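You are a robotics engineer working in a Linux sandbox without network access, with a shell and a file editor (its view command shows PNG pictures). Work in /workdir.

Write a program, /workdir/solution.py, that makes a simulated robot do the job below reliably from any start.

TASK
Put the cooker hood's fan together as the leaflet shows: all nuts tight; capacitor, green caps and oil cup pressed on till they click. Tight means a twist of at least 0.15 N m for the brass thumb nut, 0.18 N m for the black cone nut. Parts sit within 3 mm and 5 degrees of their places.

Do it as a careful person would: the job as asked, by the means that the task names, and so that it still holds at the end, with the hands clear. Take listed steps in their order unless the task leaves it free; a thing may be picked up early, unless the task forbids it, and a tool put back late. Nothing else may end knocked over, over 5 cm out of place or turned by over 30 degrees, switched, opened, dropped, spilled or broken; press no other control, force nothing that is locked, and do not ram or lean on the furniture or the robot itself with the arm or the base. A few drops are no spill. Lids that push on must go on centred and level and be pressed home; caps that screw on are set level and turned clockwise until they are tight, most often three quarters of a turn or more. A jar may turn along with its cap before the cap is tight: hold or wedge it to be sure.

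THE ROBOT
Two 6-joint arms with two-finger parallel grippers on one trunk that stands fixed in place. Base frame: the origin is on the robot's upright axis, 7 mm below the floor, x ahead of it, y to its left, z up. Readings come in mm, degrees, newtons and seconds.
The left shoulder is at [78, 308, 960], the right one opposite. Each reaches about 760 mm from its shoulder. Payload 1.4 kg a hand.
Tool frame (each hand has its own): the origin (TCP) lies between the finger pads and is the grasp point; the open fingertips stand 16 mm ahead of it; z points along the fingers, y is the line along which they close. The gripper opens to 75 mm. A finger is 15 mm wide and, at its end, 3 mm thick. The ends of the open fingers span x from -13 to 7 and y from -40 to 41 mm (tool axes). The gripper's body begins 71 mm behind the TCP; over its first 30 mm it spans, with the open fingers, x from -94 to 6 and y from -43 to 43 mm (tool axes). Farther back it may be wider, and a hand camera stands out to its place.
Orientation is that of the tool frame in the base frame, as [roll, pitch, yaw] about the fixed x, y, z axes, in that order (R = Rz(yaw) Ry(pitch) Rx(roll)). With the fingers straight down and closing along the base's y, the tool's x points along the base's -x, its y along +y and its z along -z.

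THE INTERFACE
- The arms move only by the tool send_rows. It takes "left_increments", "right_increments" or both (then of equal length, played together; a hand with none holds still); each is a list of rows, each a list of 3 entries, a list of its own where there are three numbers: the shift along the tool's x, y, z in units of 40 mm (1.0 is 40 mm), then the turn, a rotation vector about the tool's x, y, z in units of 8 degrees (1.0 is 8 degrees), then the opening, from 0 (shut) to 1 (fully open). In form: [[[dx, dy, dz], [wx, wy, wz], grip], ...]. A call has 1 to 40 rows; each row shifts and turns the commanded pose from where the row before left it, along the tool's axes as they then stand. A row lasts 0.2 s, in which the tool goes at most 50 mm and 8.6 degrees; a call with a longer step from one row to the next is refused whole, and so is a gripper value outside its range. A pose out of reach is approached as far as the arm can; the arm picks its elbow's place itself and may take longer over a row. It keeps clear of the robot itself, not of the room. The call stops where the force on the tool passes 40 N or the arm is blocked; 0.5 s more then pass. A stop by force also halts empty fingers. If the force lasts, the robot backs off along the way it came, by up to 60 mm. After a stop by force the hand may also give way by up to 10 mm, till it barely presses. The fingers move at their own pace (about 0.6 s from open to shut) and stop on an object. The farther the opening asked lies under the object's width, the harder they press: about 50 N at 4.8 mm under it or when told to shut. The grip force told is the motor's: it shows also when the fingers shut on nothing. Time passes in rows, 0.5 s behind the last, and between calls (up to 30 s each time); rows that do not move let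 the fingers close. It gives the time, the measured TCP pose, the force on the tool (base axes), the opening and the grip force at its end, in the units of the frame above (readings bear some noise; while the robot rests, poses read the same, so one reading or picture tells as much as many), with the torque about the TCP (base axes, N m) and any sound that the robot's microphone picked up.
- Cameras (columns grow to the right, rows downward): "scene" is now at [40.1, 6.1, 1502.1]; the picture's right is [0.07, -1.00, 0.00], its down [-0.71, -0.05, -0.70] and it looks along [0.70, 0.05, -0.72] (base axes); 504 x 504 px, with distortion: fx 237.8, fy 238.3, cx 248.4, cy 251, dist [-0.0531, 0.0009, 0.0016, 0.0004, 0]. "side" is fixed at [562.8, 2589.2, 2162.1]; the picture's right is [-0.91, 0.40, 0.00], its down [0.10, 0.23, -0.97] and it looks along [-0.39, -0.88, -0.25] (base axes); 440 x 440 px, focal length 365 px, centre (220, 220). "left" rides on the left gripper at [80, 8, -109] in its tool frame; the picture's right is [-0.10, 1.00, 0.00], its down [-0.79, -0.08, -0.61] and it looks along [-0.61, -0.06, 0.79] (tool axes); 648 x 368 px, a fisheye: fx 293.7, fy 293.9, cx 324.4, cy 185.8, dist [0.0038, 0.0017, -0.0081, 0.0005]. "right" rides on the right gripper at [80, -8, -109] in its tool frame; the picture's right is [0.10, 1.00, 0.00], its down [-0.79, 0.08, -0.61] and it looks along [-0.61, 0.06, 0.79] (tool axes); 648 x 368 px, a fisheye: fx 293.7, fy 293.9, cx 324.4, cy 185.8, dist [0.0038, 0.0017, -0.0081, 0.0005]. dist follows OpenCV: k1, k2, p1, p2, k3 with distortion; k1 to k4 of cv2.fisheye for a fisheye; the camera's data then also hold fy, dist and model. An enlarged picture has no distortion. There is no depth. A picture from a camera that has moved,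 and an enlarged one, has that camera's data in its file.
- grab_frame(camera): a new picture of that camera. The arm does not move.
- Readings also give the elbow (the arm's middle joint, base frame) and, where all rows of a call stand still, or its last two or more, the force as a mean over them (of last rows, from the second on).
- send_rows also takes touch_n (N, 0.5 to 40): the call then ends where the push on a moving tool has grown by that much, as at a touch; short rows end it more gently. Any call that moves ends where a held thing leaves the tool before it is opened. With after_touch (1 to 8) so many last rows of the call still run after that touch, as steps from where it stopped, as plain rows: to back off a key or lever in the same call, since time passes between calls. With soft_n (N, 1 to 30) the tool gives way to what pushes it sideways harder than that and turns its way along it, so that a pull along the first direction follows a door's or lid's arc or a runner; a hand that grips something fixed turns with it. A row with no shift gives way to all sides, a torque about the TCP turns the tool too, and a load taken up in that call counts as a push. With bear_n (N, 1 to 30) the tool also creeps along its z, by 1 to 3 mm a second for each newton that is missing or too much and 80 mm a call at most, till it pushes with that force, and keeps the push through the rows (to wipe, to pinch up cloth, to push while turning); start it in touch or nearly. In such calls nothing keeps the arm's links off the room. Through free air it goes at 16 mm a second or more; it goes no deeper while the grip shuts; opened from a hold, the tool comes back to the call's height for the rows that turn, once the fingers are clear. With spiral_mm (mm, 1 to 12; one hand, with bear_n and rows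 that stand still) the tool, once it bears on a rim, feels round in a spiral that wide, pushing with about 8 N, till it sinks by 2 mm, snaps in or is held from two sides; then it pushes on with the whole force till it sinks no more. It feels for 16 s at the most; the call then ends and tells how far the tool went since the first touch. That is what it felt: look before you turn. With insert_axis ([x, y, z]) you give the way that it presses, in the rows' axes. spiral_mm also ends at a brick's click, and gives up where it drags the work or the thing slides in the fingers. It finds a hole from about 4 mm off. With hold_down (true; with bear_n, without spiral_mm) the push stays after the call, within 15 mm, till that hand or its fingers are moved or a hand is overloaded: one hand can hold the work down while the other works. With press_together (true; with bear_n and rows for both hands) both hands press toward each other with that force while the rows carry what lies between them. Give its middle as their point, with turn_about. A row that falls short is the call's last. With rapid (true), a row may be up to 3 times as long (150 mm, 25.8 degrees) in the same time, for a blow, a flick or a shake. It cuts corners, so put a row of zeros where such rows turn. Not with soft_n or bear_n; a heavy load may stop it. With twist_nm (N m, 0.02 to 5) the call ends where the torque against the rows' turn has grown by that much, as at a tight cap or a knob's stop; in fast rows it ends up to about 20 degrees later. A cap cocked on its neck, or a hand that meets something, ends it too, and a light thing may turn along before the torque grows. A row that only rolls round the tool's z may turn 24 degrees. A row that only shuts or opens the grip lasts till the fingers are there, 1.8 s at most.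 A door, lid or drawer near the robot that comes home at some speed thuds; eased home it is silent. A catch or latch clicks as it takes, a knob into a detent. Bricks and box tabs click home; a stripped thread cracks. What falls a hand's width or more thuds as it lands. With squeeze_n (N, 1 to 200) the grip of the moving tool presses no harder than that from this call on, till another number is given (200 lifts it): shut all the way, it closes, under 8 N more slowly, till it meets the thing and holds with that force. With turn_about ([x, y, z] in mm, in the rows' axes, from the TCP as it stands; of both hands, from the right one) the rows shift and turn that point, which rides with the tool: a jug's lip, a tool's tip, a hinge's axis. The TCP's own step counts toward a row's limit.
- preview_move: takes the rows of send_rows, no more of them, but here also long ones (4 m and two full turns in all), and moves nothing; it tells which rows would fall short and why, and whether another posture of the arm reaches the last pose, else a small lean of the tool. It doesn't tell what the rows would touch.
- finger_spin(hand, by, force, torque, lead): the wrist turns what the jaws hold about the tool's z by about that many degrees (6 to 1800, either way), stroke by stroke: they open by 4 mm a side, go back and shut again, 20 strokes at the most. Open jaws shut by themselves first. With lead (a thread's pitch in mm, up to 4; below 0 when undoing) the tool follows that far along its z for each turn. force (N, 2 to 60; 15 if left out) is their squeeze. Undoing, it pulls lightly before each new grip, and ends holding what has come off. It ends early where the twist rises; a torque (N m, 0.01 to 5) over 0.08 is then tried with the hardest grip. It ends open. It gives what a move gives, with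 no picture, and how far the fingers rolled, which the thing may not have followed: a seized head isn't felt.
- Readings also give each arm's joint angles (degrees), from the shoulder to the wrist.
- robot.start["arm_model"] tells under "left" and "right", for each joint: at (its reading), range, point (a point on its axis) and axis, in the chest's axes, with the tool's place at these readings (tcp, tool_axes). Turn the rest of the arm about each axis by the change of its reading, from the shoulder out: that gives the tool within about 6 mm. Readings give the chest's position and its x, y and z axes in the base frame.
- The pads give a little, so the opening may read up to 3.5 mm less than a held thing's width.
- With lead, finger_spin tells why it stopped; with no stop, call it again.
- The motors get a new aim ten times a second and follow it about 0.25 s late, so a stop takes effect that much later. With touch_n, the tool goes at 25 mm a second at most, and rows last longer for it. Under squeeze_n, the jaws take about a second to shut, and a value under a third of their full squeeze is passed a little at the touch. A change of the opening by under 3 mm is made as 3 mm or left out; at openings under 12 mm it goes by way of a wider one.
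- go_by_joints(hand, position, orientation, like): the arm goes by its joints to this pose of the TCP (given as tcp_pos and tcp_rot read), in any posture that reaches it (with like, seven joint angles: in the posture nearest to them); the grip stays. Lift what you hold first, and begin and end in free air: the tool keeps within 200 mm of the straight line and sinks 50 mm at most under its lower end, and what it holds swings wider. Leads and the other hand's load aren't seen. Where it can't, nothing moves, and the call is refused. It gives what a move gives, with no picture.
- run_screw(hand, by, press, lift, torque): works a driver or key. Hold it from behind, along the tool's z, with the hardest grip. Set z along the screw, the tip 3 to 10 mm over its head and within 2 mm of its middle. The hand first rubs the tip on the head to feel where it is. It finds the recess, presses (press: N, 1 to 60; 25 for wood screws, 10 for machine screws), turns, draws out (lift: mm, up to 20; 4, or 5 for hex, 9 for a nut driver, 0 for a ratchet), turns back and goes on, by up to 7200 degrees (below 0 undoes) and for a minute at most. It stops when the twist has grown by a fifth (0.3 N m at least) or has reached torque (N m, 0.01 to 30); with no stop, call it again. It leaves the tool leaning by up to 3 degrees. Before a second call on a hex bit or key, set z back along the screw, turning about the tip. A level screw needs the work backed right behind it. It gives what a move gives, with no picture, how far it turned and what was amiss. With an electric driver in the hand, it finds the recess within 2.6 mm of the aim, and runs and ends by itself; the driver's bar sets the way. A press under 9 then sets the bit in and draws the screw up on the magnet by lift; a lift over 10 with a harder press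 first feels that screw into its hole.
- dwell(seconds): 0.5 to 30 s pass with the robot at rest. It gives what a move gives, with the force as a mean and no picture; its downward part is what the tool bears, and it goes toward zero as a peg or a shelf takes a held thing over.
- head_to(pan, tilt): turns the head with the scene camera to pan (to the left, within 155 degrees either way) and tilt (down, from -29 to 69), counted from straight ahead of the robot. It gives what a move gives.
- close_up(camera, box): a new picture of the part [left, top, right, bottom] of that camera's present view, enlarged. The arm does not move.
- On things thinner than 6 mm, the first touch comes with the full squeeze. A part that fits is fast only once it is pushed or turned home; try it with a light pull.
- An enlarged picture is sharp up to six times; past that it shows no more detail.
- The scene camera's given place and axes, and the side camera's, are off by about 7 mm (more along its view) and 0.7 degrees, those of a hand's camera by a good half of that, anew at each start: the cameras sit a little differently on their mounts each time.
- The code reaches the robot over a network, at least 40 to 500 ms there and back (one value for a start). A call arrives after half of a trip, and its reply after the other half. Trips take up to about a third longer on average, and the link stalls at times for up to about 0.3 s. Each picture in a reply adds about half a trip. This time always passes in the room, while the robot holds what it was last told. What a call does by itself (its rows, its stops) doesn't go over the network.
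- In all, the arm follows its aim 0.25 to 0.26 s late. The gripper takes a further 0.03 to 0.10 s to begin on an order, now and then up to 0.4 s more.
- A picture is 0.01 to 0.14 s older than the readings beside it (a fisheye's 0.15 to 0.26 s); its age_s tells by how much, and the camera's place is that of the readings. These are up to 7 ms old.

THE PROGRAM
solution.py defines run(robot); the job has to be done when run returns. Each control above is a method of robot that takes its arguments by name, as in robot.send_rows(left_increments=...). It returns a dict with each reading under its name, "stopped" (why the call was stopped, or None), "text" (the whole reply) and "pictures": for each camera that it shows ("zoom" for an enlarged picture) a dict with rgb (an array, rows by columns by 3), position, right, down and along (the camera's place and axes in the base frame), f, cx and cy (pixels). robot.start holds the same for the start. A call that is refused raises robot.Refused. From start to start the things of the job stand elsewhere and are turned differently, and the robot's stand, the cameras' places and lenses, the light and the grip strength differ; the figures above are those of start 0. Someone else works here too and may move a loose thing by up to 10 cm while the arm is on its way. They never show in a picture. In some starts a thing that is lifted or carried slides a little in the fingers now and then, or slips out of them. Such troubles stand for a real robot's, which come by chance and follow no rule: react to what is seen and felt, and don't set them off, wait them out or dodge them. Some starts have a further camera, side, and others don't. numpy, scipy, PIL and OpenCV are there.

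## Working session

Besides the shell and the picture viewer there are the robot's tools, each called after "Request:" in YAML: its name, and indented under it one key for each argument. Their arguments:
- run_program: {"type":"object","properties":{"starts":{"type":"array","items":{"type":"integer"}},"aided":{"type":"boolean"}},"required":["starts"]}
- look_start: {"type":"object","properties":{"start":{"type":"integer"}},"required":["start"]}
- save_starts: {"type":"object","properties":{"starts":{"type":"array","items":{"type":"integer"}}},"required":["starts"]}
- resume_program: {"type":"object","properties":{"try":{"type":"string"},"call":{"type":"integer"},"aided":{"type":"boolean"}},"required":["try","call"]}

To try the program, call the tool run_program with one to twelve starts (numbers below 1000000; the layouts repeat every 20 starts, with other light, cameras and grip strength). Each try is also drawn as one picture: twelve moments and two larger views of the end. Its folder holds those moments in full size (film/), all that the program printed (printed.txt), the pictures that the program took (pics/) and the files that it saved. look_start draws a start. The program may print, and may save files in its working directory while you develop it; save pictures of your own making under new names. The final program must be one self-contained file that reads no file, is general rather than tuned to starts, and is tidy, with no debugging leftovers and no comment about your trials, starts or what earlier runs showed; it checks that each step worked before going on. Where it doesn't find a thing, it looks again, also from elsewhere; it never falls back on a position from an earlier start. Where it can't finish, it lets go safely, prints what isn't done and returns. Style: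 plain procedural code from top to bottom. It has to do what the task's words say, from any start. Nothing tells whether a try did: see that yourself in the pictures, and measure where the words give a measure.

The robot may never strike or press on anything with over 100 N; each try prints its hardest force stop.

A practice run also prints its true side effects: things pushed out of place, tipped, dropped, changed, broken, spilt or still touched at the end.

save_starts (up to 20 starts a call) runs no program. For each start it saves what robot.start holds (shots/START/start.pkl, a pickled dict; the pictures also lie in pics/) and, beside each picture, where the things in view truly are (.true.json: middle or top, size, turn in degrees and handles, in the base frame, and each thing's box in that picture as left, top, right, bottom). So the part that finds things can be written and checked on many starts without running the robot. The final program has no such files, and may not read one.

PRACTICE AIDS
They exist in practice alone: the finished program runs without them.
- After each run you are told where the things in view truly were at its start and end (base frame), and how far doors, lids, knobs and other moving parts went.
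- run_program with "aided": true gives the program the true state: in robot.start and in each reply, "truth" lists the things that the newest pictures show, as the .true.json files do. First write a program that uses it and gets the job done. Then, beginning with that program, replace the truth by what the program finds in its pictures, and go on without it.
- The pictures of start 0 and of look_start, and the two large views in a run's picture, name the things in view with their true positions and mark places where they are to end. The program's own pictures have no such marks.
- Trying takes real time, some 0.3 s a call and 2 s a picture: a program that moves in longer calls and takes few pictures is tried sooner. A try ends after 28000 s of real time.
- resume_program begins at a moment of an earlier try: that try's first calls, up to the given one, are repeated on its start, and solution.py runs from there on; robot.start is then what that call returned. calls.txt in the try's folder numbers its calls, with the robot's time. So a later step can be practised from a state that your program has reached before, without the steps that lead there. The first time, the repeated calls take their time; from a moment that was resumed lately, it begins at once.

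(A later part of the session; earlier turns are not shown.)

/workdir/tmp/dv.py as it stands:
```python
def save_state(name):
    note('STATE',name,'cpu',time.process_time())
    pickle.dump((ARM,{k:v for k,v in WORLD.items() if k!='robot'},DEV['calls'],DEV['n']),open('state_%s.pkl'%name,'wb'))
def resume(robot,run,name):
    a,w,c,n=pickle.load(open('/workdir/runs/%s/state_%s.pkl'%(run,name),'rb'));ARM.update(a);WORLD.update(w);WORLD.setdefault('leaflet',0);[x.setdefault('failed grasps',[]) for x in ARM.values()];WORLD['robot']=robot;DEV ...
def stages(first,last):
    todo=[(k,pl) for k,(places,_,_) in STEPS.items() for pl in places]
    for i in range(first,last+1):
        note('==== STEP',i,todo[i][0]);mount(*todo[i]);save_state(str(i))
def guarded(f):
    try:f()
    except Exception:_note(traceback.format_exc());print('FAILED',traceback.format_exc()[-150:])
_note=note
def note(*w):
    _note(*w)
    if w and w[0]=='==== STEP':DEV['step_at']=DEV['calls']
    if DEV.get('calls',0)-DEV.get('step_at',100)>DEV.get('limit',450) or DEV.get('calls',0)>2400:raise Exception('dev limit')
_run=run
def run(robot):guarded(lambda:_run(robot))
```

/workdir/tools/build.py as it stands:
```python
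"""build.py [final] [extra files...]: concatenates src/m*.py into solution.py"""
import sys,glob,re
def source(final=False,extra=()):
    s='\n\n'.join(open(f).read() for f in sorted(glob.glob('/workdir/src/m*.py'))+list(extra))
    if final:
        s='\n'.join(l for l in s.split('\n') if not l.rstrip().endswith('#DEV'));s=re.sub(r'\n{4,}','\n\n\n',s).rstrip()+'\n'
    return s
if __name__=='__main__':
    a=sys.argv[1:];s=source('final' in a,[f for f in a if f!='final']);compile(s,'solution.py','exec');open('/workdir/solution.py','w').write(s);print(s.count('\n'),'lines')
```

```bash
sleep 45; cat /tmp/mc1.txt; cd /workdir; cat src/m3_arm.py
```

```text
# -------------------------------------------------------------- arm control

STIFFNESS = np.array([80.0, 80, 80, 10, 10, 10])      # N m for each radian
REST_BIAS = np.array([0, -0.2, -0.3, 0, 0, 0])
PAD = np.array([0.0, 0.0, 10.0])       # the middle of the finger pads, in the tool's frame
GEAR_GIVE = np.array([0.17, 0.04, 0, 0.03, 0.14, 0.11])


def take_readings(reply):
    WORLD['clock'] = reply['clock']  #DEV
    DEV['calls'] = DEV.get('calls', -1) + 1  #DEV
    for hand, arm in ARM.items():
        q = np.delete(np.array(reply[hand + '_joint angles']), 2)
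        lever = jacobian(hand, q, (0, 0, 0))[:3]
        miss = reply[hand + '_tcp_pos'] - forward(hand, q)[:3, 3]
        store_joints(hand, q + np.linalg.solve(lever.T @ lever + 3 * np.eye(6), lever.T @ miss))
        arm['read'] = reply[hand + '_tcp_pos'], reply[hand + '_tcp_rot']
        arm['width'] = reply[hand + '_width']
        arm['force'] = np.array(reply[hand + '_contact_force'])
        arm['torque'] = np.array(reply[hand + '_wrist_torque'])


def drag(hand, q):
    """By how much each joint trails its command while it slides."""
    return np.array([0.42, 0.4 + 1.2 * abs(weight_on(q)[1]), 1.15, 1.3, 1.0, 0.9]) + 0.2 * np.abs(load_sag(hand, q))


def store_joints(hand, q):
    """Keeps the joint angles, less what the gears give under the present command."""
    arm = ARM[hand]
    strain = arm.setdefault('aim', q) - q - REST_BIAS
    arm['q'] = q - GEAR_GIVE * np.clip(strain / drag(hand, q), -1, 1)


def reset_command(hand):
    """Sets the command anew to the pose that was last read, so that it is known again."""
    arm = ARM[hand]
    position, (roll, pitch, yaw) = arm['read']
    arm['command'] = pose(rot_z(yaw) @ rot_y(pitch) @ rot_x(roll), position)
    aim = inverse(hand, arm['command'])
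    arm['aim'] = arm['q'] if aim is None else aim
    with contextlib.suppress(WORLD['robot'].Refused):
        take_readings(WORLD['robot'].go_by_joints(hand=hand, position=list(position), orientation=[roll, pitch, yaw]))
        return  #DEV
    note('REFUSED go_by_joints')  #DEV


def row_to(hand, aim):
    """The row that takes the command to these joint angles, in steps that the robot resolves."""
    arm, shift, turn = ARM[hand], np.zeros(3), np.zeros(3)
    if not np.array_equal(aim, arm['aim']):
        step = np.linalg.inv(arm['command']) @ forward(hand, aim)
        shift, turn = step[:3, 3].round(1), vector_of(step[:3, :3]).round(2)
    arm['aim'], arm['command'] = aim, arm['command'] @ pose(rotation_of(turn), shift)
    return [(shift / 40).tolist(), (turn / 8).tolist(), float(arm['opening']) / 75]


def send(hand, aims, **options):
    """Plays joint commands as rows, and tells whether they all ran."""
    arm, rows = ARM[hand], []
    for aim in aims:
        step = difference(forward(hand, aim), forward(hand, arm['aim']))
        pieces = 1 + int(max(length(step[:3]) / 46, length(step[3:]) / 8.3))
        rows += [row_to(hand, between) for between in np.linspace(arm['aim'], aim, pieces + 1)[1:]]
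    for first in range(0, len(rows), 40):
        reply = WORLD['robot'].send_rows(**{hand + '_increments': rows[first:first + 40]}, **options)
        take_readings(reply)
        WORLD['clicked'] |= 'click' in reply['text'] or 'snap' in reply['text']
        WORLD['stop'] = reply['stopped'] or ''  #DEV
        odd = [l for l in reply['text'].split('\n') if not l.startswith(('left_', 'right_', 'chest', 'head', 'clock', 'right joints', 'left joints'))]  #DEV
        if odd: note('REPLY', hand, odd)  #DEV
        if reply['stopped'] or 'out of reach' in reply['text']:
            reset_command(hand)
            return False
    return True


def lean(hand, q, force, point=None):
    """The extra command with which a point of the tool, by default its load's foot, pushes with this force."""
    if point is None:
        point = ARM[hand]['hold'][:3, 3] if ARM[hand]['part'] else PAD
    return jacobian(hand, q, point)[:3].T @ force * math.degrees(1) ** 2 / 1000 / STIFFNESS


def sag_per_newton(hand, q):
    return lean(hand, q, UP, apply(ARM[hand]['hold'], SHAPES[ARM[hand]['part']['kind']]['centre']))


def load_sag(hand, q):
    part = ARM[hand]['part']
    return part['weight'] * sag_per_newton(hand, q) if part and 'weight' in part else 0


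def at_rest(hand, q):
    """The command that holds the joints, and the load, at q without pulling them either way."""
    return q + REST_BIAS + load_sag(hand, q)


def leading_aims(hand, path):
    """Commands that run ahead of a joint path by just what friction takes."""
    q = ARM[hand]['q']
    way = np.clip((ARM[hand]['aim'] - at_rest(hand, q)) / drag(hand, q), -1, 1)
    aims = []
    for last, q in zip([q] + list(path), path):
        way = np.clip(way + (q - last) / 0.3, -1, 1)
        aims.append(at_rest(hand, q) + way * drag(hand, q))
    return aims


def follow(hand, path):
    aims = leading_aims(hand, path)
    done = send(hand, aims + [aims[-1], at_rest(hand, path[-1])])  #DEV
    if ARM[hand]['part'] and 'weight' in ARM[hand]['part']: note('residual', path[-1] - ARM[hand]['q'], sag_per_newton(hand, path[-1]))  #DEV
    return done  #DEV
    return send(hand, aims + [aims[-1], at_rest(hand, path[-1])])


def paced(hand, corners, speed):
    """Rows along joint-space corners, of at most speed mm and 7.8 degrees each, easing in and out."""
    dense = [corners[0]] + [q for a, b in zip(corners, corners[1:]) for q in np.linspace(a, b, 9)[1:]]
    frames = [forward(hand, q) for q in dense]
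    steps = [difference(b, a) for a, b in zip(frames, frames[1:])]
    times = np.cumsum([0] + [max(length(s[:3]) / speed, length(s[3:]) / 7.8, 1e-6) for s in steps])
    count = math.ceil(times[-1] + 2)
    rates = np.minimum(np.minimum(np.arange(1, count + 1) / 2, np.arange(count, 0, -1) / 3.3 - 0.12), 1)
    moments = np.cumsum(rates) / rates.sum() * times[-1]
    return list(np.array([np.interp(moments, times, column) for column in np.array(dense).T]).T)


def straight(hand, start, goal):
    """Joint angles along a straight line, as far as the arm reaches."""
    step = difference(goal, start)
    count = 1 + int(max(length(step[:3]) / 12, length(step[3:]) / 5))
    frames = [pose(rotation_of(step[3:] * t) @ start[:3, :3], start[:3, 3] + step[:3] * t)
              for t in np.linspace(0, 1, count + 1)[1:]]
    return list(itertools.takewhile(lambda q: q is not None, (joints_for(hand, f, -2.5) for f in frames)))


def glide(hand, goal, speed=12):
    """Moves the tool along a straight line."""
    corners = straight(hand, tool_now(hand), goal)
    return bool(corners) and follow(hand, paced(hand, [ARM[hand]['q']] + corners, speed))


def bear_along(hand, goal, force, speed):
    """Moves the tool along a straight line while it pushes with a force."""
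    path = paced(hand, [ARM[hand]['q']] + straight(hand, tool_now(hand), goal), speed)
    return send(hand, [aim + lean(hand, q, force) for q, aim in zip(path, leading_aims(hand, path))])


def push(hand, *forces):
    """Lets the held part, or the fingertips, push with these forces in turn."""
    arm = ARM[hand]
    aims = [arm['aim']]
    for force in forces:
        strain = lean(hand, arm['q'], force)
        sliding = np.clip(strain, -1, 1) * (1 if abs(force[2]) > 1 else np.array([0, 0, 0, 1, 1, 1]))
        aim = at_rest(hand, arm['q']) + strain + sliding * drag(hand, arm['q'])
        aims += list(np.linspace(aims[-1], aim, 4)[1:]) + [aim]
    return send(hand, aims[1:])


def nudge(hand, step):
    """Shifts sticking joints by fractions of a degree, with one short kick. Slew and elbow keep their command."""
    arm = ARM[hand]
    before = arm['q']
    anchor = np.clip(arm['aim'] - at_rest(hand, before), -1, 1) * (1, 0, 1, 0, 0, 0)
    if np.abs(step).max() > 1:
        aims = leading_aims(hand, [before + step * t for t in (0.5, 0.85, 1, 1)])
        send(hand, [np.where(step, aim, at_rest(hand, before) + anchor) for aim in aims + [at_rest(hand, before + step)]])
        return
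    way = np.sign(step) * (np.abs(step) > 0.04)
    which = (way > 0).astype(int), np.arange(6)
    kick = way * (drag(hand, before) + arm['stiction'][which] + 2.1 * np.abs(step))
    send(hand, [at_rest(hand, before) + anchor + kick, at_rest(hand, before + step) + anchor])
    short = way * (before + step - arm['q'])
    note('nudge', step, arm['q'] - before)  #DEV
    arm['stiction'][which] = np.clip(arm['stiction'][which] + np.clip(0.8 * short, -0.25, 0.25), -0.8, 2)


def correction(hand, error, point, yaw_lever=0.0):
    """The step of the shoulder and the wrist joints that removes a small error."""
    weights = np.array([1, 1, 1, 0, 0, math.radians(yaw_lever)])
    joints = [1, 3, 4, 5] if yaw_lever else [1, 3, 4]
    lever = jacobian(hand, ARM[hand]['q'], point)[:, joints] * weights[:, None]
    step = np.zeros(6)
    step[joints] = np.linalg.solve(lever.T @ lever + 0.02 * np.eye(len(joints)), lever.T @ (weights * error))
    return step


def is_near(hand, goal, within):
    return length((goal - tool_now(hand))[:3, 3]) < within


def trim(hand, goal, within=1.2, tries=4):
    """Brings the TCP the last millimetres to its goal."""
    for _ in range(tries):
        if is_near(hand, goal, within):
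            break
        nudge(hand, np.clip(correction(hand, difference(goal, tool_now(hand)), (0, 0, 0)), -2, 2))


def set_jaws(hand, opening, squeeze=200):
    ARM[hand]['opening'] = min(75, opening)
    send(hand, [ARM[hand]['aim']] * (2 if squeeze == 200 else 4), squeeze_n=squeeze)


def relax(hand):
    send(hand, [at_rest(hand, ARM[hand]['q'])])
```

```bash
sleep 100; cat /tmp/mc1.txt; ps aux | grep u64 | head -3
```

```text
142 [456. 137.] 143s  CAPAC r108e v90 r60 v0 r12 ; MOUNT l12 ; l12 ; l30 v0 l12 v0 l30 v0 l12 v0 l12 v0 l12 v0 l12 v0 l12 v0 l12 v0 l12 v0 l12 v0 l6 ; MOTOR l18 ; NUT l-12 v0 l-12 v0 l12 ; Sl6/136 l12 ; Sl18/112 l126e v90 l-48 v12 l12 ; Sr21/120 SPACE r36 ; IMPEL r36 ; NUT l36 ; Sl15/216 HOUSI l12 v0 l30 ; CAP l18 ; l12 ; l12 ; GUARD r42 ; CUP r42 ;
agent    14862  0.0  0.0   4320  2620 ?        S    15:20   0:00 grep u64
```

```bash
cd /workdir; python3 tools/build.py tmp/dv.py; rm -rf tmp/src_049; cp -r src tmp/src_049; df -h /workdir | tail -1; du -sh runs
```

```text
2730 lines
/dev/vda        252G   16G   66G  19% /
14G	runs
```

Request:
run_program:
  starts: [185,191,193,194,196,181,182,188,189,190,192,197]

```text
start 185: the program ran to its end; ended at 2160 s after 1208 calls; force stops 0; side effects: none; picture: runs/049_start185/film.png
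truly, at the start (base frame, mm): fan back plate middle [427.0, 80.0, 813.0], turned 100.0 degrees; fan motor middle [375.0, -165.0, 794.0], turned -81.0 degrees; rubber mount middle [179.0, 528.0, 754.0], turned 58.0 degrees; rubber mount middle [293.0, 225.0, 764.0], turned -69.0 degrees; rubber mount middle [275.0, 390.0, 764.0], turned 38.0 degrees; white shaft spacer middle [399.0, -352.0, 764.0], turned -63.0 degrees; fan impeller middle [547.0, -102.0, 779.0], turned -83.0 degrees; fan housing middle [444.0, 504.0, 819.0], turned 4.0 degrees; grease guard middle [663.0, -328.0, 775.0], turned -171.0 degrees; brass thumb nut middle [259.0, 539.0, 757.0], turned -57.0 degrees; brass thumb nut middle [236.0, 436.0, 767.0], turned -82.0 degrees; brass thumb nut middle [297.0, 469.0, 767.0], turned -120.0 degrees; black cone nut middle [333.0, -290.0, 773.0], turned 166.0 degrees; green push cap middle [581.0, 257.0, 756.0], turned 89.0 degrees; green push cap middle [323.0, 278.0, 767.0], turned 114.0 degrees; green push cap middle [450.0, 292.0, 767.0], turned 19.0 degrees
truly, at the end (base frame, mm): fan back plate middle [405.0, 69.0, 813.0], turned 100.0 degrees; fan motor middle [410.0, 83.0, 808.0], turned -20.0 degrees; rubber mount middle [344.0, 58.0, 766.0], turned -150.0 degrees; rubber mount middle [426.0, 127.0, 766.0], turned 4.0 degrees; rubber mount middle [445.0, 22.0, 766.0], turned -58.0 degrees; white shaft spacer middle [404.0, 69.0, 812.0], turned 2.0 degrees; fan impeller middle [405.0, 68.0, 839.0], turned -56.0 degrees; fan housing middle [406.0, 70.0, 821.0], turned 100.0 degrees; grease guard middle [405.0, 69.0, 895.0], turned -119.0 degrees; brass thumb nut middle [445.0, 22.0, 785.0], turned 143.0 degrees; brass thumb nut middle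 [344.0, 58.0, 785.0], turned 173.0 degrees; brass thumb nut middle [427.0, 127.0, 785.0], turned 27.0 degrees; black cone nut middle [404.0, 68.0, 851.0], turned -159.0 degrees; green push cap middle [504.0, 86.0, 877.0], turned -47.0 degrees; green push cap middle [355.0, 156.0, 877.0], turned 78.0 degrees; green push cap middle [388.0, -29.0, 877.0], turned -47.0 degrees
The fan is put together.

start 191: the program ran to its end; ended at 2412 s after 1333 calls; force stops 0; side effects: none; picture: runs/049_start191/film.png
truly, at the start (base frame, mm): fan back plate middle [542.0, -40.0, 808.0], turned -99.0 degrees; fan motor middle [435.0, -270.0, 789.0], turned 13.0 degrees; rubber mount middle [488.0, 137.0, 759.0], turned -62.0 degrees; rubber mount middle [469.0, 191.0, 759.0], turned -40.0 degrees; rubber mount middle [469.0, 246.0, 759.0], turned 125.0 degrees; white shaft spacer middle [445.0, -374.0, 759.0], turned 137.0 degrees; fan impeller middle [616.0, -272.0, 774.0], turned -94.0 degrees; fan housing middle [649.0, 368.0, 814.0], turned -91.0 degrees; grease guard middle [647.0, -471.0, 774.0], turned -7.0 degrees; brass thumb nut middle [467.0, 459.0, 752.0], turned -9.0 degrees; brass thumb nut middle [452.0, 291.0, 762.0], turned -156.0 degrees; brass thumb nut middle [505.0, 381.0, 762.0], turned 171.0 degrees; black cone nut middle [526.0, -392.0, 768.0], turned 108.0 degrees; green push cap middle [623.0, 193.0, 762.0], turned 93.0 degrees; green push cap middle [559.0, 222.0, 762.0], turned 119.0 degrees; green push cap middle [729.0, 198.0, 762.0], turned 121.0 degrees
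truly, at the end (base frame, mm): fan back plate middle [485.0, -24.0, 808.0], turned -95.0 degrees; fan motor middle [477.0, -10.0, 803.0], turned 25.0 degrees; rubber mount middle [448.0, -74.0, 761.0], turned -75.0 degrees; rubber mount middle [458.0, 33.0, 761.0], turned -58.0 degrees; white shaft spacer middle [483.0, -24.0, 807.0], turned -164.0 degrees; fan impeller middle [484.0, -24.0, 834.0], turned -89.0 degrees; fan housing middle [483.0, -23.0, 816.0], turned -95.0 degrees; grease guard middle [484.0, -24.0, 890.0], turned 32.0 degrees; brass thumb nut middle [459.0, 32.0, 780.0], turned -93.0 degrees; brass thumb nut middle [547.0, -30.0, 780.0], turned 147.0 degrees; brass thumb nut middle [449.0, -75.0, 780.0], turned 175.0 degrees; black cone nut middle [484.0, -24.0, 846.0], turned 126.0 degrees; green push cap middle [528.0, 66.0, 872.0], turned 74.0 degrees; green push cap middle [510.0, -121.0, 872.0], turned 89.0 degrees; green push cap middle [385.0, -15.0, 872.0], turned 101.0 degrees; brown oil cup middle [484.0, -24.0, 910.0], turned 149.0 degrees
The fan is put together.

start 193: the program ran to its end; ended at 2734 s after 1496 calls; force stops 0; side effects: none; picture: runs/049_start193/film.png
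truly, at the start (base frame, mm): fan back plate middle [554.0, -70.0, 810.0], turned -97.0 degrees; fan motor middle [347.0, -257.0, 792.0], turned 58.0 degrees; rubber mount middle [361.0, 113.0, 751.0], turned -29.0 degrees; rubber mount middle [501.0, 76.0, 755.0], turned 172.0 degrees; rubber mount middle [420.0, 224.0, 761.0], turned -97.0 degrees; white shaft spacer middle [529.0, -458.0, 761.0], turned 73.0 degrees; fan impeller middle [556.0, -304.0, 776.0], turned 160.0 degrees; fan housing middle [618.0, 368.0, 816.0], turned -44.0 degrees; grease guard middle [621.0, -527.0, 773.0], turned 84.0 degrees; brass thumb nut middle [427.0, 278.0, 764.0], turned -97.0 degrees; brass thumb nut middle [417.0, 346.0, 764.0], turned 83.0 degrees; brass thumb nut middle [428.0, 397.0, 764.0], turned -64.0 degrees; black cone nut middle [526.0, -516.0, 770.0], turned 174.0 degrees; green push cap middle [522.0, 143.0, 764.0], turned -169.0 degrees; green push cap middle [594.0, 152.0, 764.0], turned 127.0 degrees; green push cap middle [569.0, 70.0, 753.0], turned 170.0 degrees
truly, at the end (base frame, mm): fan back plate middle [443.0, -40.0, 810.0], turned -97.0 degrees; fan motor middle [433.0, -53.0, 806.0], turned 143.0 degrees; rubber mount middle [504.0, -48.0, 763.0], turned 8.0 degrees; rubber mount middle [405.0, -90.0, 763.0], turned -16.0 degrees; white shaft spacer middle [442.0, -41.0, 809.0], turned 114.0 degrees; fan impeller middle [442.0, -41.0, 836.0], turned -177.0 degrees; fan housing middle [441.0, -40.0, 818.0], turned -97.0 degrees; grease guard middle [622.0, -527.0, 773.0], turned 84.0 degrees; brass thumb nut middle [419.0, 17.0, 782.0], turned -158.0 degrees; brass thumb nut middle [505.0, -48.0, 782.0], turned 18.0 degrees; brass thumb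 nut middle [406.0, -90.0, 782.0], turned -161.0 degrees; black cone nut middle [442.0, -41.0, 848.0], turned -157.0 degrees; green push cap middle [465.0, -138.0, 875.0], turned 161.0 degrees; green push cap middle [489.0, 49.0, 875.0], turned 138.0 degrees; green push cap middle [421.0, -274.0, 764.0], turned 40.0 degrees; brown oil cup middle [353.0, -534.0, 766.0], turned 125.0 degrees
Stopped, as the green cap could not be put on. Not done: green cap, grease guard, oil cup.

start 194: the program ran to its end; ended at 845 s after 567 calls; force stops 0; side effects: hf capacitor is still touched; picture: runs/049_start194/film.png
truly, at the start (base frame, mm): fan back plate middle [447.0, 201.0, 809.0], turned -82.0 degrees; fan motor middle [409.0, -7.0, 791.0], turned -84.0 degrees; rubber mount middle [407.0, 401.0, 760.0], turned 37.0 degrees; rubber mount middle [601.0, 394.0, 760.0], turned -27.0 degrees; rubber mount middle [367.0, 482.0, 760.0], turned -116.0 degrees; white shaft spacer middle [335.0, -115.0, 750.0], turned 165.0 degrees; fan impeller middle [589.0, -17.0, 775.0], turned -85.0 degrees; fan housing middle [590.0, 589.0, 815.0], turned 88.0 degrees; grease guard middle [609.0, -186.0, 775.0], turned -85.0 degrees; brass thumb nut middle [306.0, 557.0, 763.0], turned 61.0 degrees; brass thumb nut middle [295.0, 687.0, 753.0], turned -17.0 degrees; brass thumb nut middle [399.0, 679.0, 753.0], turned 11.0 degrees; black cone nut middle [516.0, -139.0, 769.0], turned -23.0 degrees; green push cap middle [296.0, 357.0, 753.0], turned 1.0 degrees; green push cap middle [490.0, 433.0, 763.0], turned 13.0 degrees; green push cap middle [461.0, 350.0, 763.0], turned -177.0 degrees
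truly, at the end (base frame, mm): fan back plate middle [418.0, 188.0, 809.0], turned -89.0 degrees; fan motor middle [409.0, -7.0, 791.0], turned -84.0 degrees; rubber mount middle [407.0, 401.0, 760.0], turned 37.0 degrees; rubber mount middle [601.0, 394.0, 760.0], turned -27.0 degrees; rubber mount middle [367.0, 482.0, 760.0], turned -116.0 degrees; white shaft spacer middle [335.0, -115.0, 750.0], turned 165.0 degrees; fan impeller middle [589.0, -17.0, 775.0], turned -85.0 degrees; fan housing middle [590.0, 589.0, 815.0], turned 88.0 degrees; grease guard middle [609.0, -186.0, 775.0], turned -85.0 degrees; brass thumb nut middle [306.0, 557.0, 763.0], turned 61.0 degrees; brass thumb nut middle [295.0, 687.0, 753.0], turned -17.0 degrees; brass thumb nut middle [399.0, 679.0, 753.0], turned 11.0 degrees; black cone nut middle [516.0, -139.0, 769.0], turned -23.0 degrees; green push cap middle [296.0, 357.0, 753.0], turned 1.0 degrees; green push cap middle [490.0, 433.0, 763.0], turned 13.0 degrees; green push cap middle [461.0, 350.0, 763.0], turned -177.0 degrees
FAILED ')
                                                                                                 ^^^^^^^^^^^^^^^^^^^^^^^^^^^^
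Exception: dev limit

start 196: the program ran to its end; ended at 2616 s after 1413 calls; force stops 0; side effects: none; picture: runs/049_start196/film.png
truly, at the start (base frame, mm): fan back plate middle [614.0, 119.0, 808.0], turned 176.0 degrees; fan motor middle [401.0, -122.0, 790.0], turned 14.0 degrees; rubber mount middle [410.0, 255.0, 749.0], turned -114.0 degrees; rubber mount middle [656.0, 293.0, 759.0], turned 126.0 degrees; rubber mount middle [457.0, 399.0, 759.0], turned -92.0 degrees; white shaft spacer middle [456.0, -335.0, 759.0], turned 109.0 degrees; fan impeller middle [605.0, -143.0, 774.0], turned 167.0 degrees; fan housing middle [644.0, 496.0, 814.0], turned 129.0 degrees; grease guard middle [704.0, -336.0, 771.0], turned 17.0 degrees; brass thumb nut middle [459.0, 453.0, 762.0], turned -92.0 degrees; brass thumb nut middle [461.0, 545.0, 762.0], turned 25.0 degrees; brass thumb nut middle [460.0, 609.0, 752.0], turned 100.0 degrees; black cone nut middle [441.0, -246.0, 768.0], turned 71.0 degrees; green push cap middle [420.0, 423.0, 752.0], turned 72.0 degrees; green push cap middle [449.0, 312.0, 762.0], turned -84.0 degrees; green push cap middle [704.0, 272.0, 762.0], turned 51.0 degrees
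truly, at the end (base frame, mm): fan back plate middle [505.0, 96.0, 808.0], turned 170.0 degrees; fan motor middle [492.0, 107.0, 804.0], turned 50.0 degrees; rubber mount middle [494.0, 36.0, 761.0], turned -155.0 degrees; rubber mount middle [457.0, 137.0, 761.0], turned 86.0 degrees; rubber mount middle [563.0, 118.0, 761.0], turned -121.0 degrees; white shaft spacer middle [504.0, 98.0, 807.0], turned 138.0 degrees; fan impeller middle [505.0, 97.0, 834.0], turned 172.0 degrees; fan housing middle [505.0, 98.0, 816.0], turned 170.0 degrees; grease guard middle [505.0, 97.0, 890.0], turned 74.0 degrees; brass thumb nut middle [495.0, 35.0, 780.0], turned 122.0 degrees; brass thumb nut middle [563.0, 118.0, 780.0], turned -73.0 degrees; black cone nut middle [504.0, 97.0, 846.0], turned 91.0 degrees; green push cap middle [406.0, 78.0, 873.0], turned 61.0 degrees; green push cap middle [592.0, 47.0, 873.0], turned -108.0 degrees; green push cap middle [521.0, 195.0, 873.0], turned 47.0 degrees; brown oil cup middle [505.0, 97.0, 911.0], turned -79.0 degrees
The fan is put together.

start 181: the program ran to its end; ended at 2500 s after 1096 calls; force stops 0; side effects: none; picture: runs/049_start181/film.png
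truly, at the start (base frame, mm): fan back plate middle [546.0, 50.0, 800.0], turned -85.0 degrees; fan motor middle [381.0, -194.0, 781.0], turned -93.0 degrees; rubber mount middle [612.0, 204.0, 751.0], turned 41.0 degrees; rubber mount middle [432.0, 223.0, 751.0], turned 62.0 degrees; rubber mount middle [379.0, 311.0, 751.0], turned 169.0 degrees; white shaft spacer middle [400.0, -452.0, 741.0], turned -110.0 degrees; fan impeller middle [596.0, -145.0, 766.0], turned 7.0 degrees; fan housing middle [519.0, 390.0, 806.0], turned -87.0 degrees; grease guard middle [700.0, -364.0, 764.0], turned 108.0 degrees; brass thumb nut middle [355.0, 365.0, 754.0], turned -87.0 degrees; brass thumb nut middle [369.0, 481.0, 754.0], turned -84.0 degrees; brass thumb nut middle [413.0, 540.0, 744.0], turned 91.0 degrees; black cone nut middle [398.0, -374.0, 760.0], turned 111.0 degrees; green push cap middle [316.0, 409.0, 744.0], turned 28.0 degrees; green push cap middle [314.0, 340.0, 744.0], turned -44.0 degrees; green push cap middle [622.0, 241.0, 754.0], turned 83.0 degrees
truly, at the end (base frame, mm): fan back plate middle [436.0, 29.0, 800.0], turned -88.0 degrees; fan motor middle [451.0, 29.0, 795.0], turned -88.0 degrees; rubber mount middle [403.0, 82.0, 753.0], turned 45.0 degrees; rubber mount middle [497.0, 31.0, 753.0], turned 173.0 degrees; white shaft spacer middle [435.0, 28.0, 799.0], turned 27.0 degrees; fan impeller middle [435.0, 28.0, 826.0], turned 26.0 degrees; fan housing middle [434.0, 30.0, 808.0], turned -88.0 degrees; grease guard middle [435.0, 29.0, 882.0], turned 166.0 degrees; brass thumb nut middle [498.0, 31.0, 772.0], turned -64.0 degrees; brass thumb nut middle [403.0, 82.0, 772.0], turned 174.0 degrees; brass thumb nut middle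 [407.0, -25.0, 772.0], turned 71.0 degrees; black cone nut middle [435.0, 29.0, 838.0], turned 160.0 degrees; green push cap middle [467.0, 124.0, 864.0], turned -76.0 degrees; green push cap middle [473.0, -63.0, 864.0], turned -138.0 degrees; brown oil cup middle [435.0, 29.0, 902.0], turned 87.0 degrees; black capacitor middle [354.0, -63.0, 764.0], turned 92.0 degrees
The fan is put together.

start 182: the program ran to its end; ended at 2453 s after 1309 calls; force stops 0; side effects: none; picture: runs/049_start182/film.png
truly, at the start (base frame, mm): fan back plate middle [557.0, 152.0, 799.0], turned -89.0 degrees; fan motor middle [390.0, -98.0, 781.0], turned 30.0 degrees; rubber mount middle [433.0, 353.0, 750.0], turned -106.0 degrees; rubber mount middle [378.0, 271.0, 740.0], turned 160.0 degrees; rubber mount middle [536.0, 435.0, 750.0], turned 45.0 degrees; white shaft spacer middle [522.0, -152.0, 750.0], turned 67.0 degrees; fan impeller middle [639.0, -59.0, 765.0], turned -102.0 degrees; fan housing middle [534.0, 592.0, 805.0], turned -177.0 degrees; grease guard middle [709.0, -239.0, 765.0], turned 132.0 degrees; brass thumb nut middle [392.0, 624.0, 743.0], turned -51.0 degrees; brass thumb nut middle [476.0, 436.0, 753.0], turned -39.0 degrees; brass thumb nut middle [584.0, 440.0, 753.0], turned -74.0 degrees; black cone nut middle [522.0, -96.0, 759.0], turned -18.0 degrees; green push cap middle [424.0, 401.0, 753.0], turned 93.0 degrees; green push cap middle [400.0, 319.0, 753.0], turned -104.0 degrees; green push cap middle [650.0, 370.0, 753.0], turned 34.0 degrees
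truly, at the end (base frame, mm): fan back plate middle [472.0, 122.0, 799.0], turned -87.0 degrees; fan motor middle [463.0, 135.0, 795.0], turned 33.0 degrees; rubber mount middle [439.0, 175.0, 752.0], turned -142.0 degrees; rubber mount middle [533.0, 125.0, 752.0], turned -176.0 degrees; rubber mount middle [443.0, 67.0, 752.0], turned -60.0 degrees; white shaft spacer middle [471.0, 122.0, 798.0], turned 112.0 degrees; fan impeller middle [471.0, 122.0, 825.0], turned -84.0 degrees; fan housing middle [470.0, 122.0, 807.0], turned -87.0 degrees; grease guard middle [472.0, 122.0, 881.0], turned -179.0 degrees; brass thumb nut middle [534.0, 125.0, 771.0], turned 164.0 degrees; brass thumb nut middle [439.0, 174.0, 771.0], turned -79.0 degrees; brass thumb nut middle [444.0, 67.0, 771.0], turned -137.0 degrees; black cone nut middle [472.0, 122.0, 837.0], turned -38.0 degrees; green push cap middle [502.0, 218.0, 864.0], turned 74.0 degrees; green push cap middle [511.0, 30.0, 864.0], turned -132.0 degrees; green push cap middle [372.0, 117.0, 864.0], turned -12.0 degrees
The fan is put together.

start 188: the program ran to its end; ended at 1595 s after 885 calls; force stops 0; side effects: none; picture: runs/049_start188/film.png
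truly, at the start (base frame, mm): fan back plate middle [521.0, 174.0, 803.0], turned 179.0 degrees; fan motor middle [419.0, -76.0, 785.0], turned -92.0 degrees; rubber mount middle [364.0, 300.0, 744.0], turned -126.0 degrees; rubber mount middle [630.0, 329.0, 754.0], turned -10.0 degrees; rubber mount middle [405.0, 453.0, 754.0], turned -91.0 degrees; white shaft spacer middle [494.0, -171.0, 754.0], turned 177.0 degrees; fan impeller middle [581.0, -54.0, 769.0], turned 15.0 degrees; fan housing middle [577.0, 561.0, 809.0], turned 75.0 degrees; grease guard middle [492.0, -326.0, 767.0], turned 82.0 degrees; brass thumb nut middle [406.0, 507.0, 757.0], turned -91.0 degrees; brass thumb nut middle [407.0, 559.0, 757.0], turned -91.0 degrees; brass thumb nut middle [393.0, 641.0, 757.0], turned 137.0 degrees; black cone nut middle [434.0, -187.0, 763.0], turned -92.0 degrees; green push cap middle [484.0, 355.0, 757.0], turned -91.0 degrees; green push cap middle [366.0, 584.0, 747.0], turned 47.0 degrees; green push cap middle [676.0, 329.0, 757.0], turned -121.0 degrees
truly, at the end (base frame, mm): fan back plate middle [439.0, 143.0, 803.0], turned 175.0 degrees; fan motor middle [453.0, 150.0, 799.0], turned -65.0 degrees; rubber mount middle [433.0, 81.0, 756.0], turned 178.0 degrees; rubber mount middle [388.0, 179.0, 756.0], turned -45.0 degrees; rubber mount middle [495.0, 169.0, 756.0], turned -121.0 degrees; white shaft spacer middle [494.0, -171.0, 754.0], turned 177.0 degrees; fan impeller middle [581.0, -54.0, 769.0], turned 15.0 degrees; fan housing middle [577.0, 561.0, 809.0], turned 75.0 degrees; grease guard middle [492.0, -326.0, 767.0], turned 82.0 degrees; brass thumb nut middle [495.0, 169.0, 775.0], turned -76.0 degrees; brass thumb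 nut middle [397.0, 179.0, 780.0], turned 58.0 degrees; brass thumb nut middle [434.0, 81.0, 775.0], turned -6.0 degrees; black cone nut middle [434.0, -187.0, 763.0], turned -92.0 degrees; green push cap middle [484.0, 355.0, 757.0], turned -91.0 degrees; green push cap middle [366.0, 584.0, 747.0], turned 47.0 degrees; green push cap middle [676.0, 329.0, 757.0], turned -121.0 degrees
Stopped, as the thumb nut was not found. Not done: thumb nut, spacer, impeller, cone nut, housing, green cap, green cap, green cap, grease guard, oil cup.

start 189: the program ran to its end; ended at 894 s after 664 calls; force stops 0; side effects: hf mount0 is still touched; picture: runs/049_start189/film.png
truly, at the start (base frame, mm): fan back plate middle [541.0, 111.0, 805.0], turned -90.0 degrees; fan motor middle [466.0, -127.0, 787.0], turned 175.0 degrees; rubber mount middle [481.0, 274.0, 756.0], turned 2.0 degrees; rubber mount middle [627.0, 320.0, 756.0], turned 33.0 degrees; rubber mount middle [369.0, 365.0, 756.0], turned -85.0 degrees; white shaft spacer middle [395.0, -361.0, 746.0], turned 28.0 degrees; fan impeller middle [639.0, -119.0, 771.0], turned -86.0 degrees; fan housing middle [517.0, 486.0, 811.0], turned -97.0 degrees; grease guard middle [661.0, -324.0, 771.0], turned -145.0 degrees; brass thumb nut middle [364.0, 419.0, 759.0], turned -85.0 degrees; brass thumb nut middle [359.0, 471.0, 759.0], turned -85.0 degrees; brass thumb nut middle [348.0, 589.0, 749.0], turned -74.0 degrees; black cone nut middle [385.0, -254.0, 755.0], turned -118.0 degrees; green push cap middle [539.0, 317.0, 759.0], turned -95.0 degrees; green push cap middle [320.0, 385.0, 749.0], turned -125.0 degrees; green push cap middle [338.0, 239.0, 749.0], turned 159.0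 degrees
truly, at the end (base frame, mm): fan back plate middle [448.0, 78.0, 805.0], turned -84.0 degrees; fan motor middle [466.0, -127.0, 787.0], turned 175.0 degrees; rubber mount middle [513.0, 82.0, 785.0], turned -28.0 degrees; rubber mount middle [627.0, 320.0, 756.0], turned 33.0 degrees; rubber mount middle [507.0, 102.0, 758.0], turned -85.0 degrees; white shaft spacer middle [395.0, -361.0, 746.0], turned 28.0 degrees; fan impeller middle [639.0, -119.0, 771.0], turned -86.0 degrees; fan housing middle [517.0, 486.0, 811.0], turned -97.0 degrees; grease guard middle [661.0, -324.0, 771.0], turned -145.0 degrees; brass thumb nut middle [364.0, 419.0, 759.0], turned -85.0 degrees; brass thumb nut middle [359.0, 471.0, 759.0], turned -85.0 degrees; brass thumb nut middle [348.0, 589.0, 749.0], turned -74.0 degrees; black cone nut middle [385.0, -254.0, 755.0], turned -118.0 degrees; green push cap middle [539.0, 317.0, 759.0], turned -95.0 degrees; green push cap middle [320.0, 385.0, 749.0], turned -125.0 degrees; green push cap middle [338.0, 239.0, 749.0], turned 159.0 degrees
FAILED ')
                                                                                                 ^^^^^^^^^^^^^^^^^^^^^^^^^^^^
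Exception: dev limit

start 190: the program ran to its end; ended at 2503 s after 1253 calls; force stops 1, the hardest at 85 N; side effects: none; picture: runs/049_start190/film.png
truly, at the start (base frame, mm): fan back plate middle [537.0, -28.0, 814.0], turned -100.0 degrees; fan motor middle [352.0, -245.0, 795.0], turned 23.0 degrees; rubber mount middle [362.0, 135.0, 755.0], turned -99.0 degrees; rubber mount middle [366.0, 193.0, 759.0], turned 65.0 degrees; rubber mount middle [530.0, 327.0, 765.0], turned -158.0 degrees; white shaft spacer middle [301.0, -373.0, 755.0], turned 27.0 degrees; fan impeller middle [585.0, -270.0, 780.0], turned -171.0 degrees; fan housing middle [689.0, 355.0, 820.0], turned -175.0 degrees; grease guard middle [576.0, -464.0, 780.0], turned -131.0 degrees; brass thumb nut middle [479.0, 266.0, 768.0], turned 158.0 degrees; brass thumb nut middle [430.0, 456.0, 768.0], turned -138.0 degrees; brass thumb nut middle [526.0, 368.0, 768.0], turned 86.0 degrees; black cone nut middle [359.0, -369.0, 774.0], turned -56.0 degrees; green push cap middle [616.0, 183.0, 768.0], turned -125.0 degrees; green push cap middle [447.0, 221.0, 768.0], turned 50.0 degrees; green push cap middle [519.0, 242.0, 768.0], turned -13.0 degrees
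truly, at the end (base frame, mm): fan back plate middle [441.0, -5.0, 814.0], turned -92.0 degrees; fan motor middle [434.0, 9.0, 809.0], turned 28.0 degrees; rubber mount middle [504.0, -6.0, 767.0], turned -136.0 degrees; rubber mount middle [411.0, 50.0, 767.0], turned 24.0 degrees; rubber mount middle [409.0, -58.0, 767.0], turned 65.0 degrees; white shaft spacer middle [441.0, -4.0, 813.0], turned 133.0 degrees; fan impeller middle [441.0, -4.0, 840.0], turned -137.0 degrees; fan housing middle [440.0, -5.0, 822.0], turned -92.0 degrees; grease guard middle [441.0, -6.0, 896.0], turned -70.0 degrees; brass thumb nut middle [412.0, 50.0, 786.0], turned 88.0 degrees; brass thumb nut middle [503.0, -7.0, 786.0], turned 173.0 degrees; brass thumb nut middle [409.0, -58.0, 786.0], turned -122.0 degrees; black cone nut middle [442.0, -4.0, 852.0], turned -4.0 degrees; green push cap middle [341.0, -2.0, 878.0], turned -157.0 degrees; green push cap middle [473.0, -100.0, 878.0], turned 13.0 degrees; green push cap middle [478.0, 88.0, 878.0], turned -55.0 degrees
The fan is put together.

start 192: the program ran to its end; ended at 2715 s after 1403 calls; force stops 0; side effects: none; picture: runs/049_start192/film.png
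truly, at the start (base frame, mm): fan back plate middle [522.0, 198.0, 814.0], turned 13.0 degrees; fan motor middle [458.0, -152.0, 796.0], turned -170.0 degrees; rubber mount middle [429.0, 432.0, 765.0], turned 71.0 degrees; rubber mount middle [294.0, 382.0, 755.0], turned -114.0 degrees; rubber mount middle [347.0, 664.0, 755.0], turned 31.0 degrees; white shaft spacer middle [373.0, 26.0, 755.0], turned -135.0 degrees; fan impeller middle [645.0, -14.0, 780.0], turned -78.0 degrees; fan housing middle [556.0, 573.0, 820.0], turned -164.0 degrees; grease guard middle [737.0, -208.0, 780.0], turned -54.0 degrees; brass thumb nut middle [305.0, 648.0, 758.0], turned 36.0 degrees; brass thumb nut middle [338.0, 533.0, 768.0], turned 42.0 degrees; brass thumb nut middle [272.0, 606.0, 768.0], turned -168.0 degrees; black cone nut middle [446.0, -315.0, 764.0], turned -58.0 degrees; green push cap middle [371.0, 423.0, 768.0], turned 146.0 degrees; green push cap middle [595.0, 407.0, 768.0], turned 154.0 degrees; green push cap middle [389.0, 351.0, 768.0], turned -106.0 degrees
truly, at the end (base frame, mm): fan back plate middle [439.0, 169.0, 814.0], turned 21.0 degrees; fan motor middle [454.0, 166.0, 810.0], turned -99.0 degrees; rubber mount middle [499.0, 160.0, 767.0], turned 43.0 degrees; rubber mount middle [416.0, 227.0, 767.0], turned 163.0 degrees; rubber mount middle [399.0, 121.0, 767.0], turned 4.0 degrees; white shaft spacer middle [438.0, 168.0, 813.0], turned -93.0 degrees; fan impeller middle [438.0, 167.0, 840.0], turned -59.0 degrees; fan housing middle [438.0, 167.0, 822.0], turned 21.0 degrees; grease guard middle [437.0, 168.0, 896.0], turned 31.0 degrees; brass thumb nut middle [416.0, 227.0, 786.0], turned -81.0 degrees; brass thumb nut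 middle [500.0, 159.0, 786.0], turned 156.0 degrees; brass thumb nut middle [400.0, 121.0, 786.0], turned 34.0 degrees; black cone nut middle [438.0, 168.0, 852.0], turned -49.0 degrees; green push cap middle [514.0, 235.0, 879.0], turned 139.0 degrees; green push cap middle [475.0, 76.0, 879.0], turned 75.0 degrees; green push cap middle [339.0, 167.0, 879.0], turned -155.0 degrees
The fan is put together.

start 197: the program ran to its end; ended at 2012 s after 1062 calls; force stops 0; side effects: none; picture: runs/049_start197/film.png
truly, at the start (base frame, mm): fan back plate middle [567.0, -41.0, 804.0], turned -99.0 degrees; fan motor middle [422.0, -271.0, 785.0], turned -95.0 degrees; rubber mount middle [524.0, 168.0, 755.0], turned 116.0 degrees; rubber mount middle [362.0, 275.0, 745.0], turned 147.0 degrees; rubber mount middle [406.0, 455.0, 745.0], turned -132.0 degrees; white shaft spacer middle [487.0, -376.0, 755.0], turned -165.0 degrees; fan impeller middle [597.0, -275.0, 770.0], turned -95.0 degrees; fan housing middle [572.0, 301.0, 810.0], turned -93.0 degrees; grease guard middle [634.0, -476.0, 770.0], turned 118.0 degrees; brass thumb nut middle [406.0, 295.0, 758.0], turned -93.0 degrees; brass thumb nut middle [417.0, 245.0, 758.0], turned -167.0 degrees; brass thumb nut middle [496.0, 458.0, 748.0], turned 72.0 degrees; black cone nut middle [391.0, -400.0, 764.0], turned -88.0 degrees; green push cap middle [443.0, 118.0, 758.0], turned 88.0 degrees; green push cap middle [370.0, 341.0, 748.0], turned -8.0 degrees; brown oil cup middle [340.0, -513.0, 759.0], turned -152.0 degrees
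truly, at the end (base frame, mm): fan back plate middle [457.0, -19.0, 804.0], turned -95.0 degrees; fan motor middle [472.0, -20.0, 799.0], turned -95.0 degrees; rubber mount middle [421.0, -69.0, 757.0], turned 48.0 degrees; rubber mount middle [519.0, -24.0, 757.0], turned 108.0 degrees; rubber mount middle [431.0, 38.0, 757.0], turned 173.0 degrees; white shaft spacer middle [487.0, -375.0, 755.0], turned -165.0 degrees; fan impeller middle [597.0, -275.0, 770.0], turned -95.0 degrees; fan housing middle [572.0, 301.0, 810.0], turned -93.0 degrees; grease guard middle [634.0, -476.0, 770.0], turned 118.0 degrees; brass thumb nut middle [519.0, -24.0, 776.0], turned -107.0 degrees; brass thumb nut middle [431.0, 38.0, 776.0], turned 172.0 degrees; brass thumb nut middle [421.0, -69.0, 779.0], turned 45.0 degrees; black cone nut middle [391.0, -400.0, 764.0], turned -88.0 degrees; green push cap middle [443.0, 118.0, 758.0], turned 88.0 degrees; green push cap middle [370.0, 341.0, 748.0], turned -8.0 degrees; green push cap middle [676.0, 120.0, 758.0], turned -163.0 degrees
Stopped, as the thumb nut was not found. Not done: thumb nut, spacer, impeller, cone nut, housing, green cap, green cap, green cap, grease guard, oil cup.
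```

```bash
cd /workdir; cat tools/lg.sh tools/st.sh; sh tools/st.sh 049_start197 7 170 | head -70
```

```text
# lg.sh RUN [from_call] : condensed log
grep -E '^ *[0-9]+ +[0-9]+ ' /workdir/runs/$1/log.txt | grep -v -E " (sight (left|right|part)|candidate|assembly|load|misfit|at grasp|spot plate|nudge|calibrated|table|residual|label) " | grep -v -E "REPLY [a-z]+ ..stops so far[^']*'.$" | awk -v f=${2:-0} -v t=${3:-99999} '($2+0>=f && $2+0<=t)' | sed -E 's/np\.float64\(([0-9]+)\.[0-9]*\)/\1/g; s/ +/ /g; s/\[ /[/g; s/^ ?[0-9]+ //' | cut -c1-170
# st.sh RUN STEP : one step's condensed log
sh /workdir/tools/lg.sh $1 | awk -v s="STEP $2 " '/==== STEP/{f=index($0,s)} f' | grep -v -E "STATE|PLAN| back | bear | down |closed|WIGGLE" | sed -E 's/([0-9]\.[0-9])[0-9]([] ])/\1\2/g' | awk '/lined up/{l=$5;next} /LANDED/{print $0,"miss",l;next} /TURN/{t++;tl=$0;next} {if(t)print "TURNx" t;t=0;print}' | cut -c1-${3:-120}
758 ==== STEP 7 thumb nut
760 inspect thumb nut left 187 0.6 2.9 [1.2 0.3 3.8]
760 PICK left thumb nut (75, 18, 0) [507.7 453.6 741.3]
771 inspect housing left 190 0.7 0.4 [-0.1 0.7 0.1]
773 inspect thumb nut left 191 0.6 89.8 [-2.6 1.0 2.9]
773 PICK left thumb nut (180, 102, 0) [500.0 465.1 752.6]
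788 SET DOWN left [401.2 219.6 758.9] 90.0
795 inspect thumb nut left 196 0.6 89.4 [-0.5 1.2 0.3]
795 PICK right thumb nut (15, -48, 0) [392.4 230.8 759.8]
808 SET DOWN right [423.1 -242.7 749.4] 13.0
817 inspect thumb nut right 201 0.6 0.5 [3.1 -1.8 -4.1]
817 PICK right thumb nut (15, 12, 0) [423.7 -241.4 749.1]
844 LANDED thumb nut 211 [0.3 0.3 2.6 -0.8 0.6 0. ] [0.6 -0.6 3.9] miss 0.3
846 PULLED [1.4 -1.1 1.6] [-1.4 -0.7 -3.6]
851 SEAT thumb nut 213 0.6 [53.8 -31.5 35.4] 1.28
851 STROKE right 21 592 432
854 SEAT thumb nut 215 0.5 [53.5 -30.9 34.9] 1.48
856 SEAT thumb nut 216 0.0 [53.6 -31. 34.9] 0.22
859 SEAT thumb nut 218 0.0 [53.6 -31. 34.9] 0.45
864 SEAT thumb nut 221 0.5 [53.6 -31.1 34.4] 0.85
864 STROKE right 21 592 432
867 SEAT thumb nut 223 0.6 [53.3 -30.7 36.9] 0.3
869 SEAT thumb nut 224 0.6 [53.8 -31.0 33.4] 0.34
TURNx3
878 SEAT thumb nut 225 0.5 [53.7 -31.0 32.1] 0.19
TURNx3
886 SEAT thumb nut 226 0.0 [53.6 -31. 32.1] 0.29
889 SEAT thumb nut 228 0.0 [53.6 -31. 32.1] 0.4
894 SEAT thumb nut 231 0.6 [53.5 -30.9 32.3] 2.08
894 STROKE right 21 592 432
897 SEAT thumb nut 233 0.0 [53.6 -31. 32.3] 0.31
899 SEAT thumb nut 235 0.0 [53.6 -31. 32.3] 0.31
904 SEAT thumb nut 238 0.6 [53.9 -31.2 33.3] 1.53
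904 STROKE right 21 592 432
907 SEAT thumb nut 240 0.0 [53.6 -31. 33.3] 0.35
907 NOT SECURED thumb nut
1061 Traceback (most recent call last):
```

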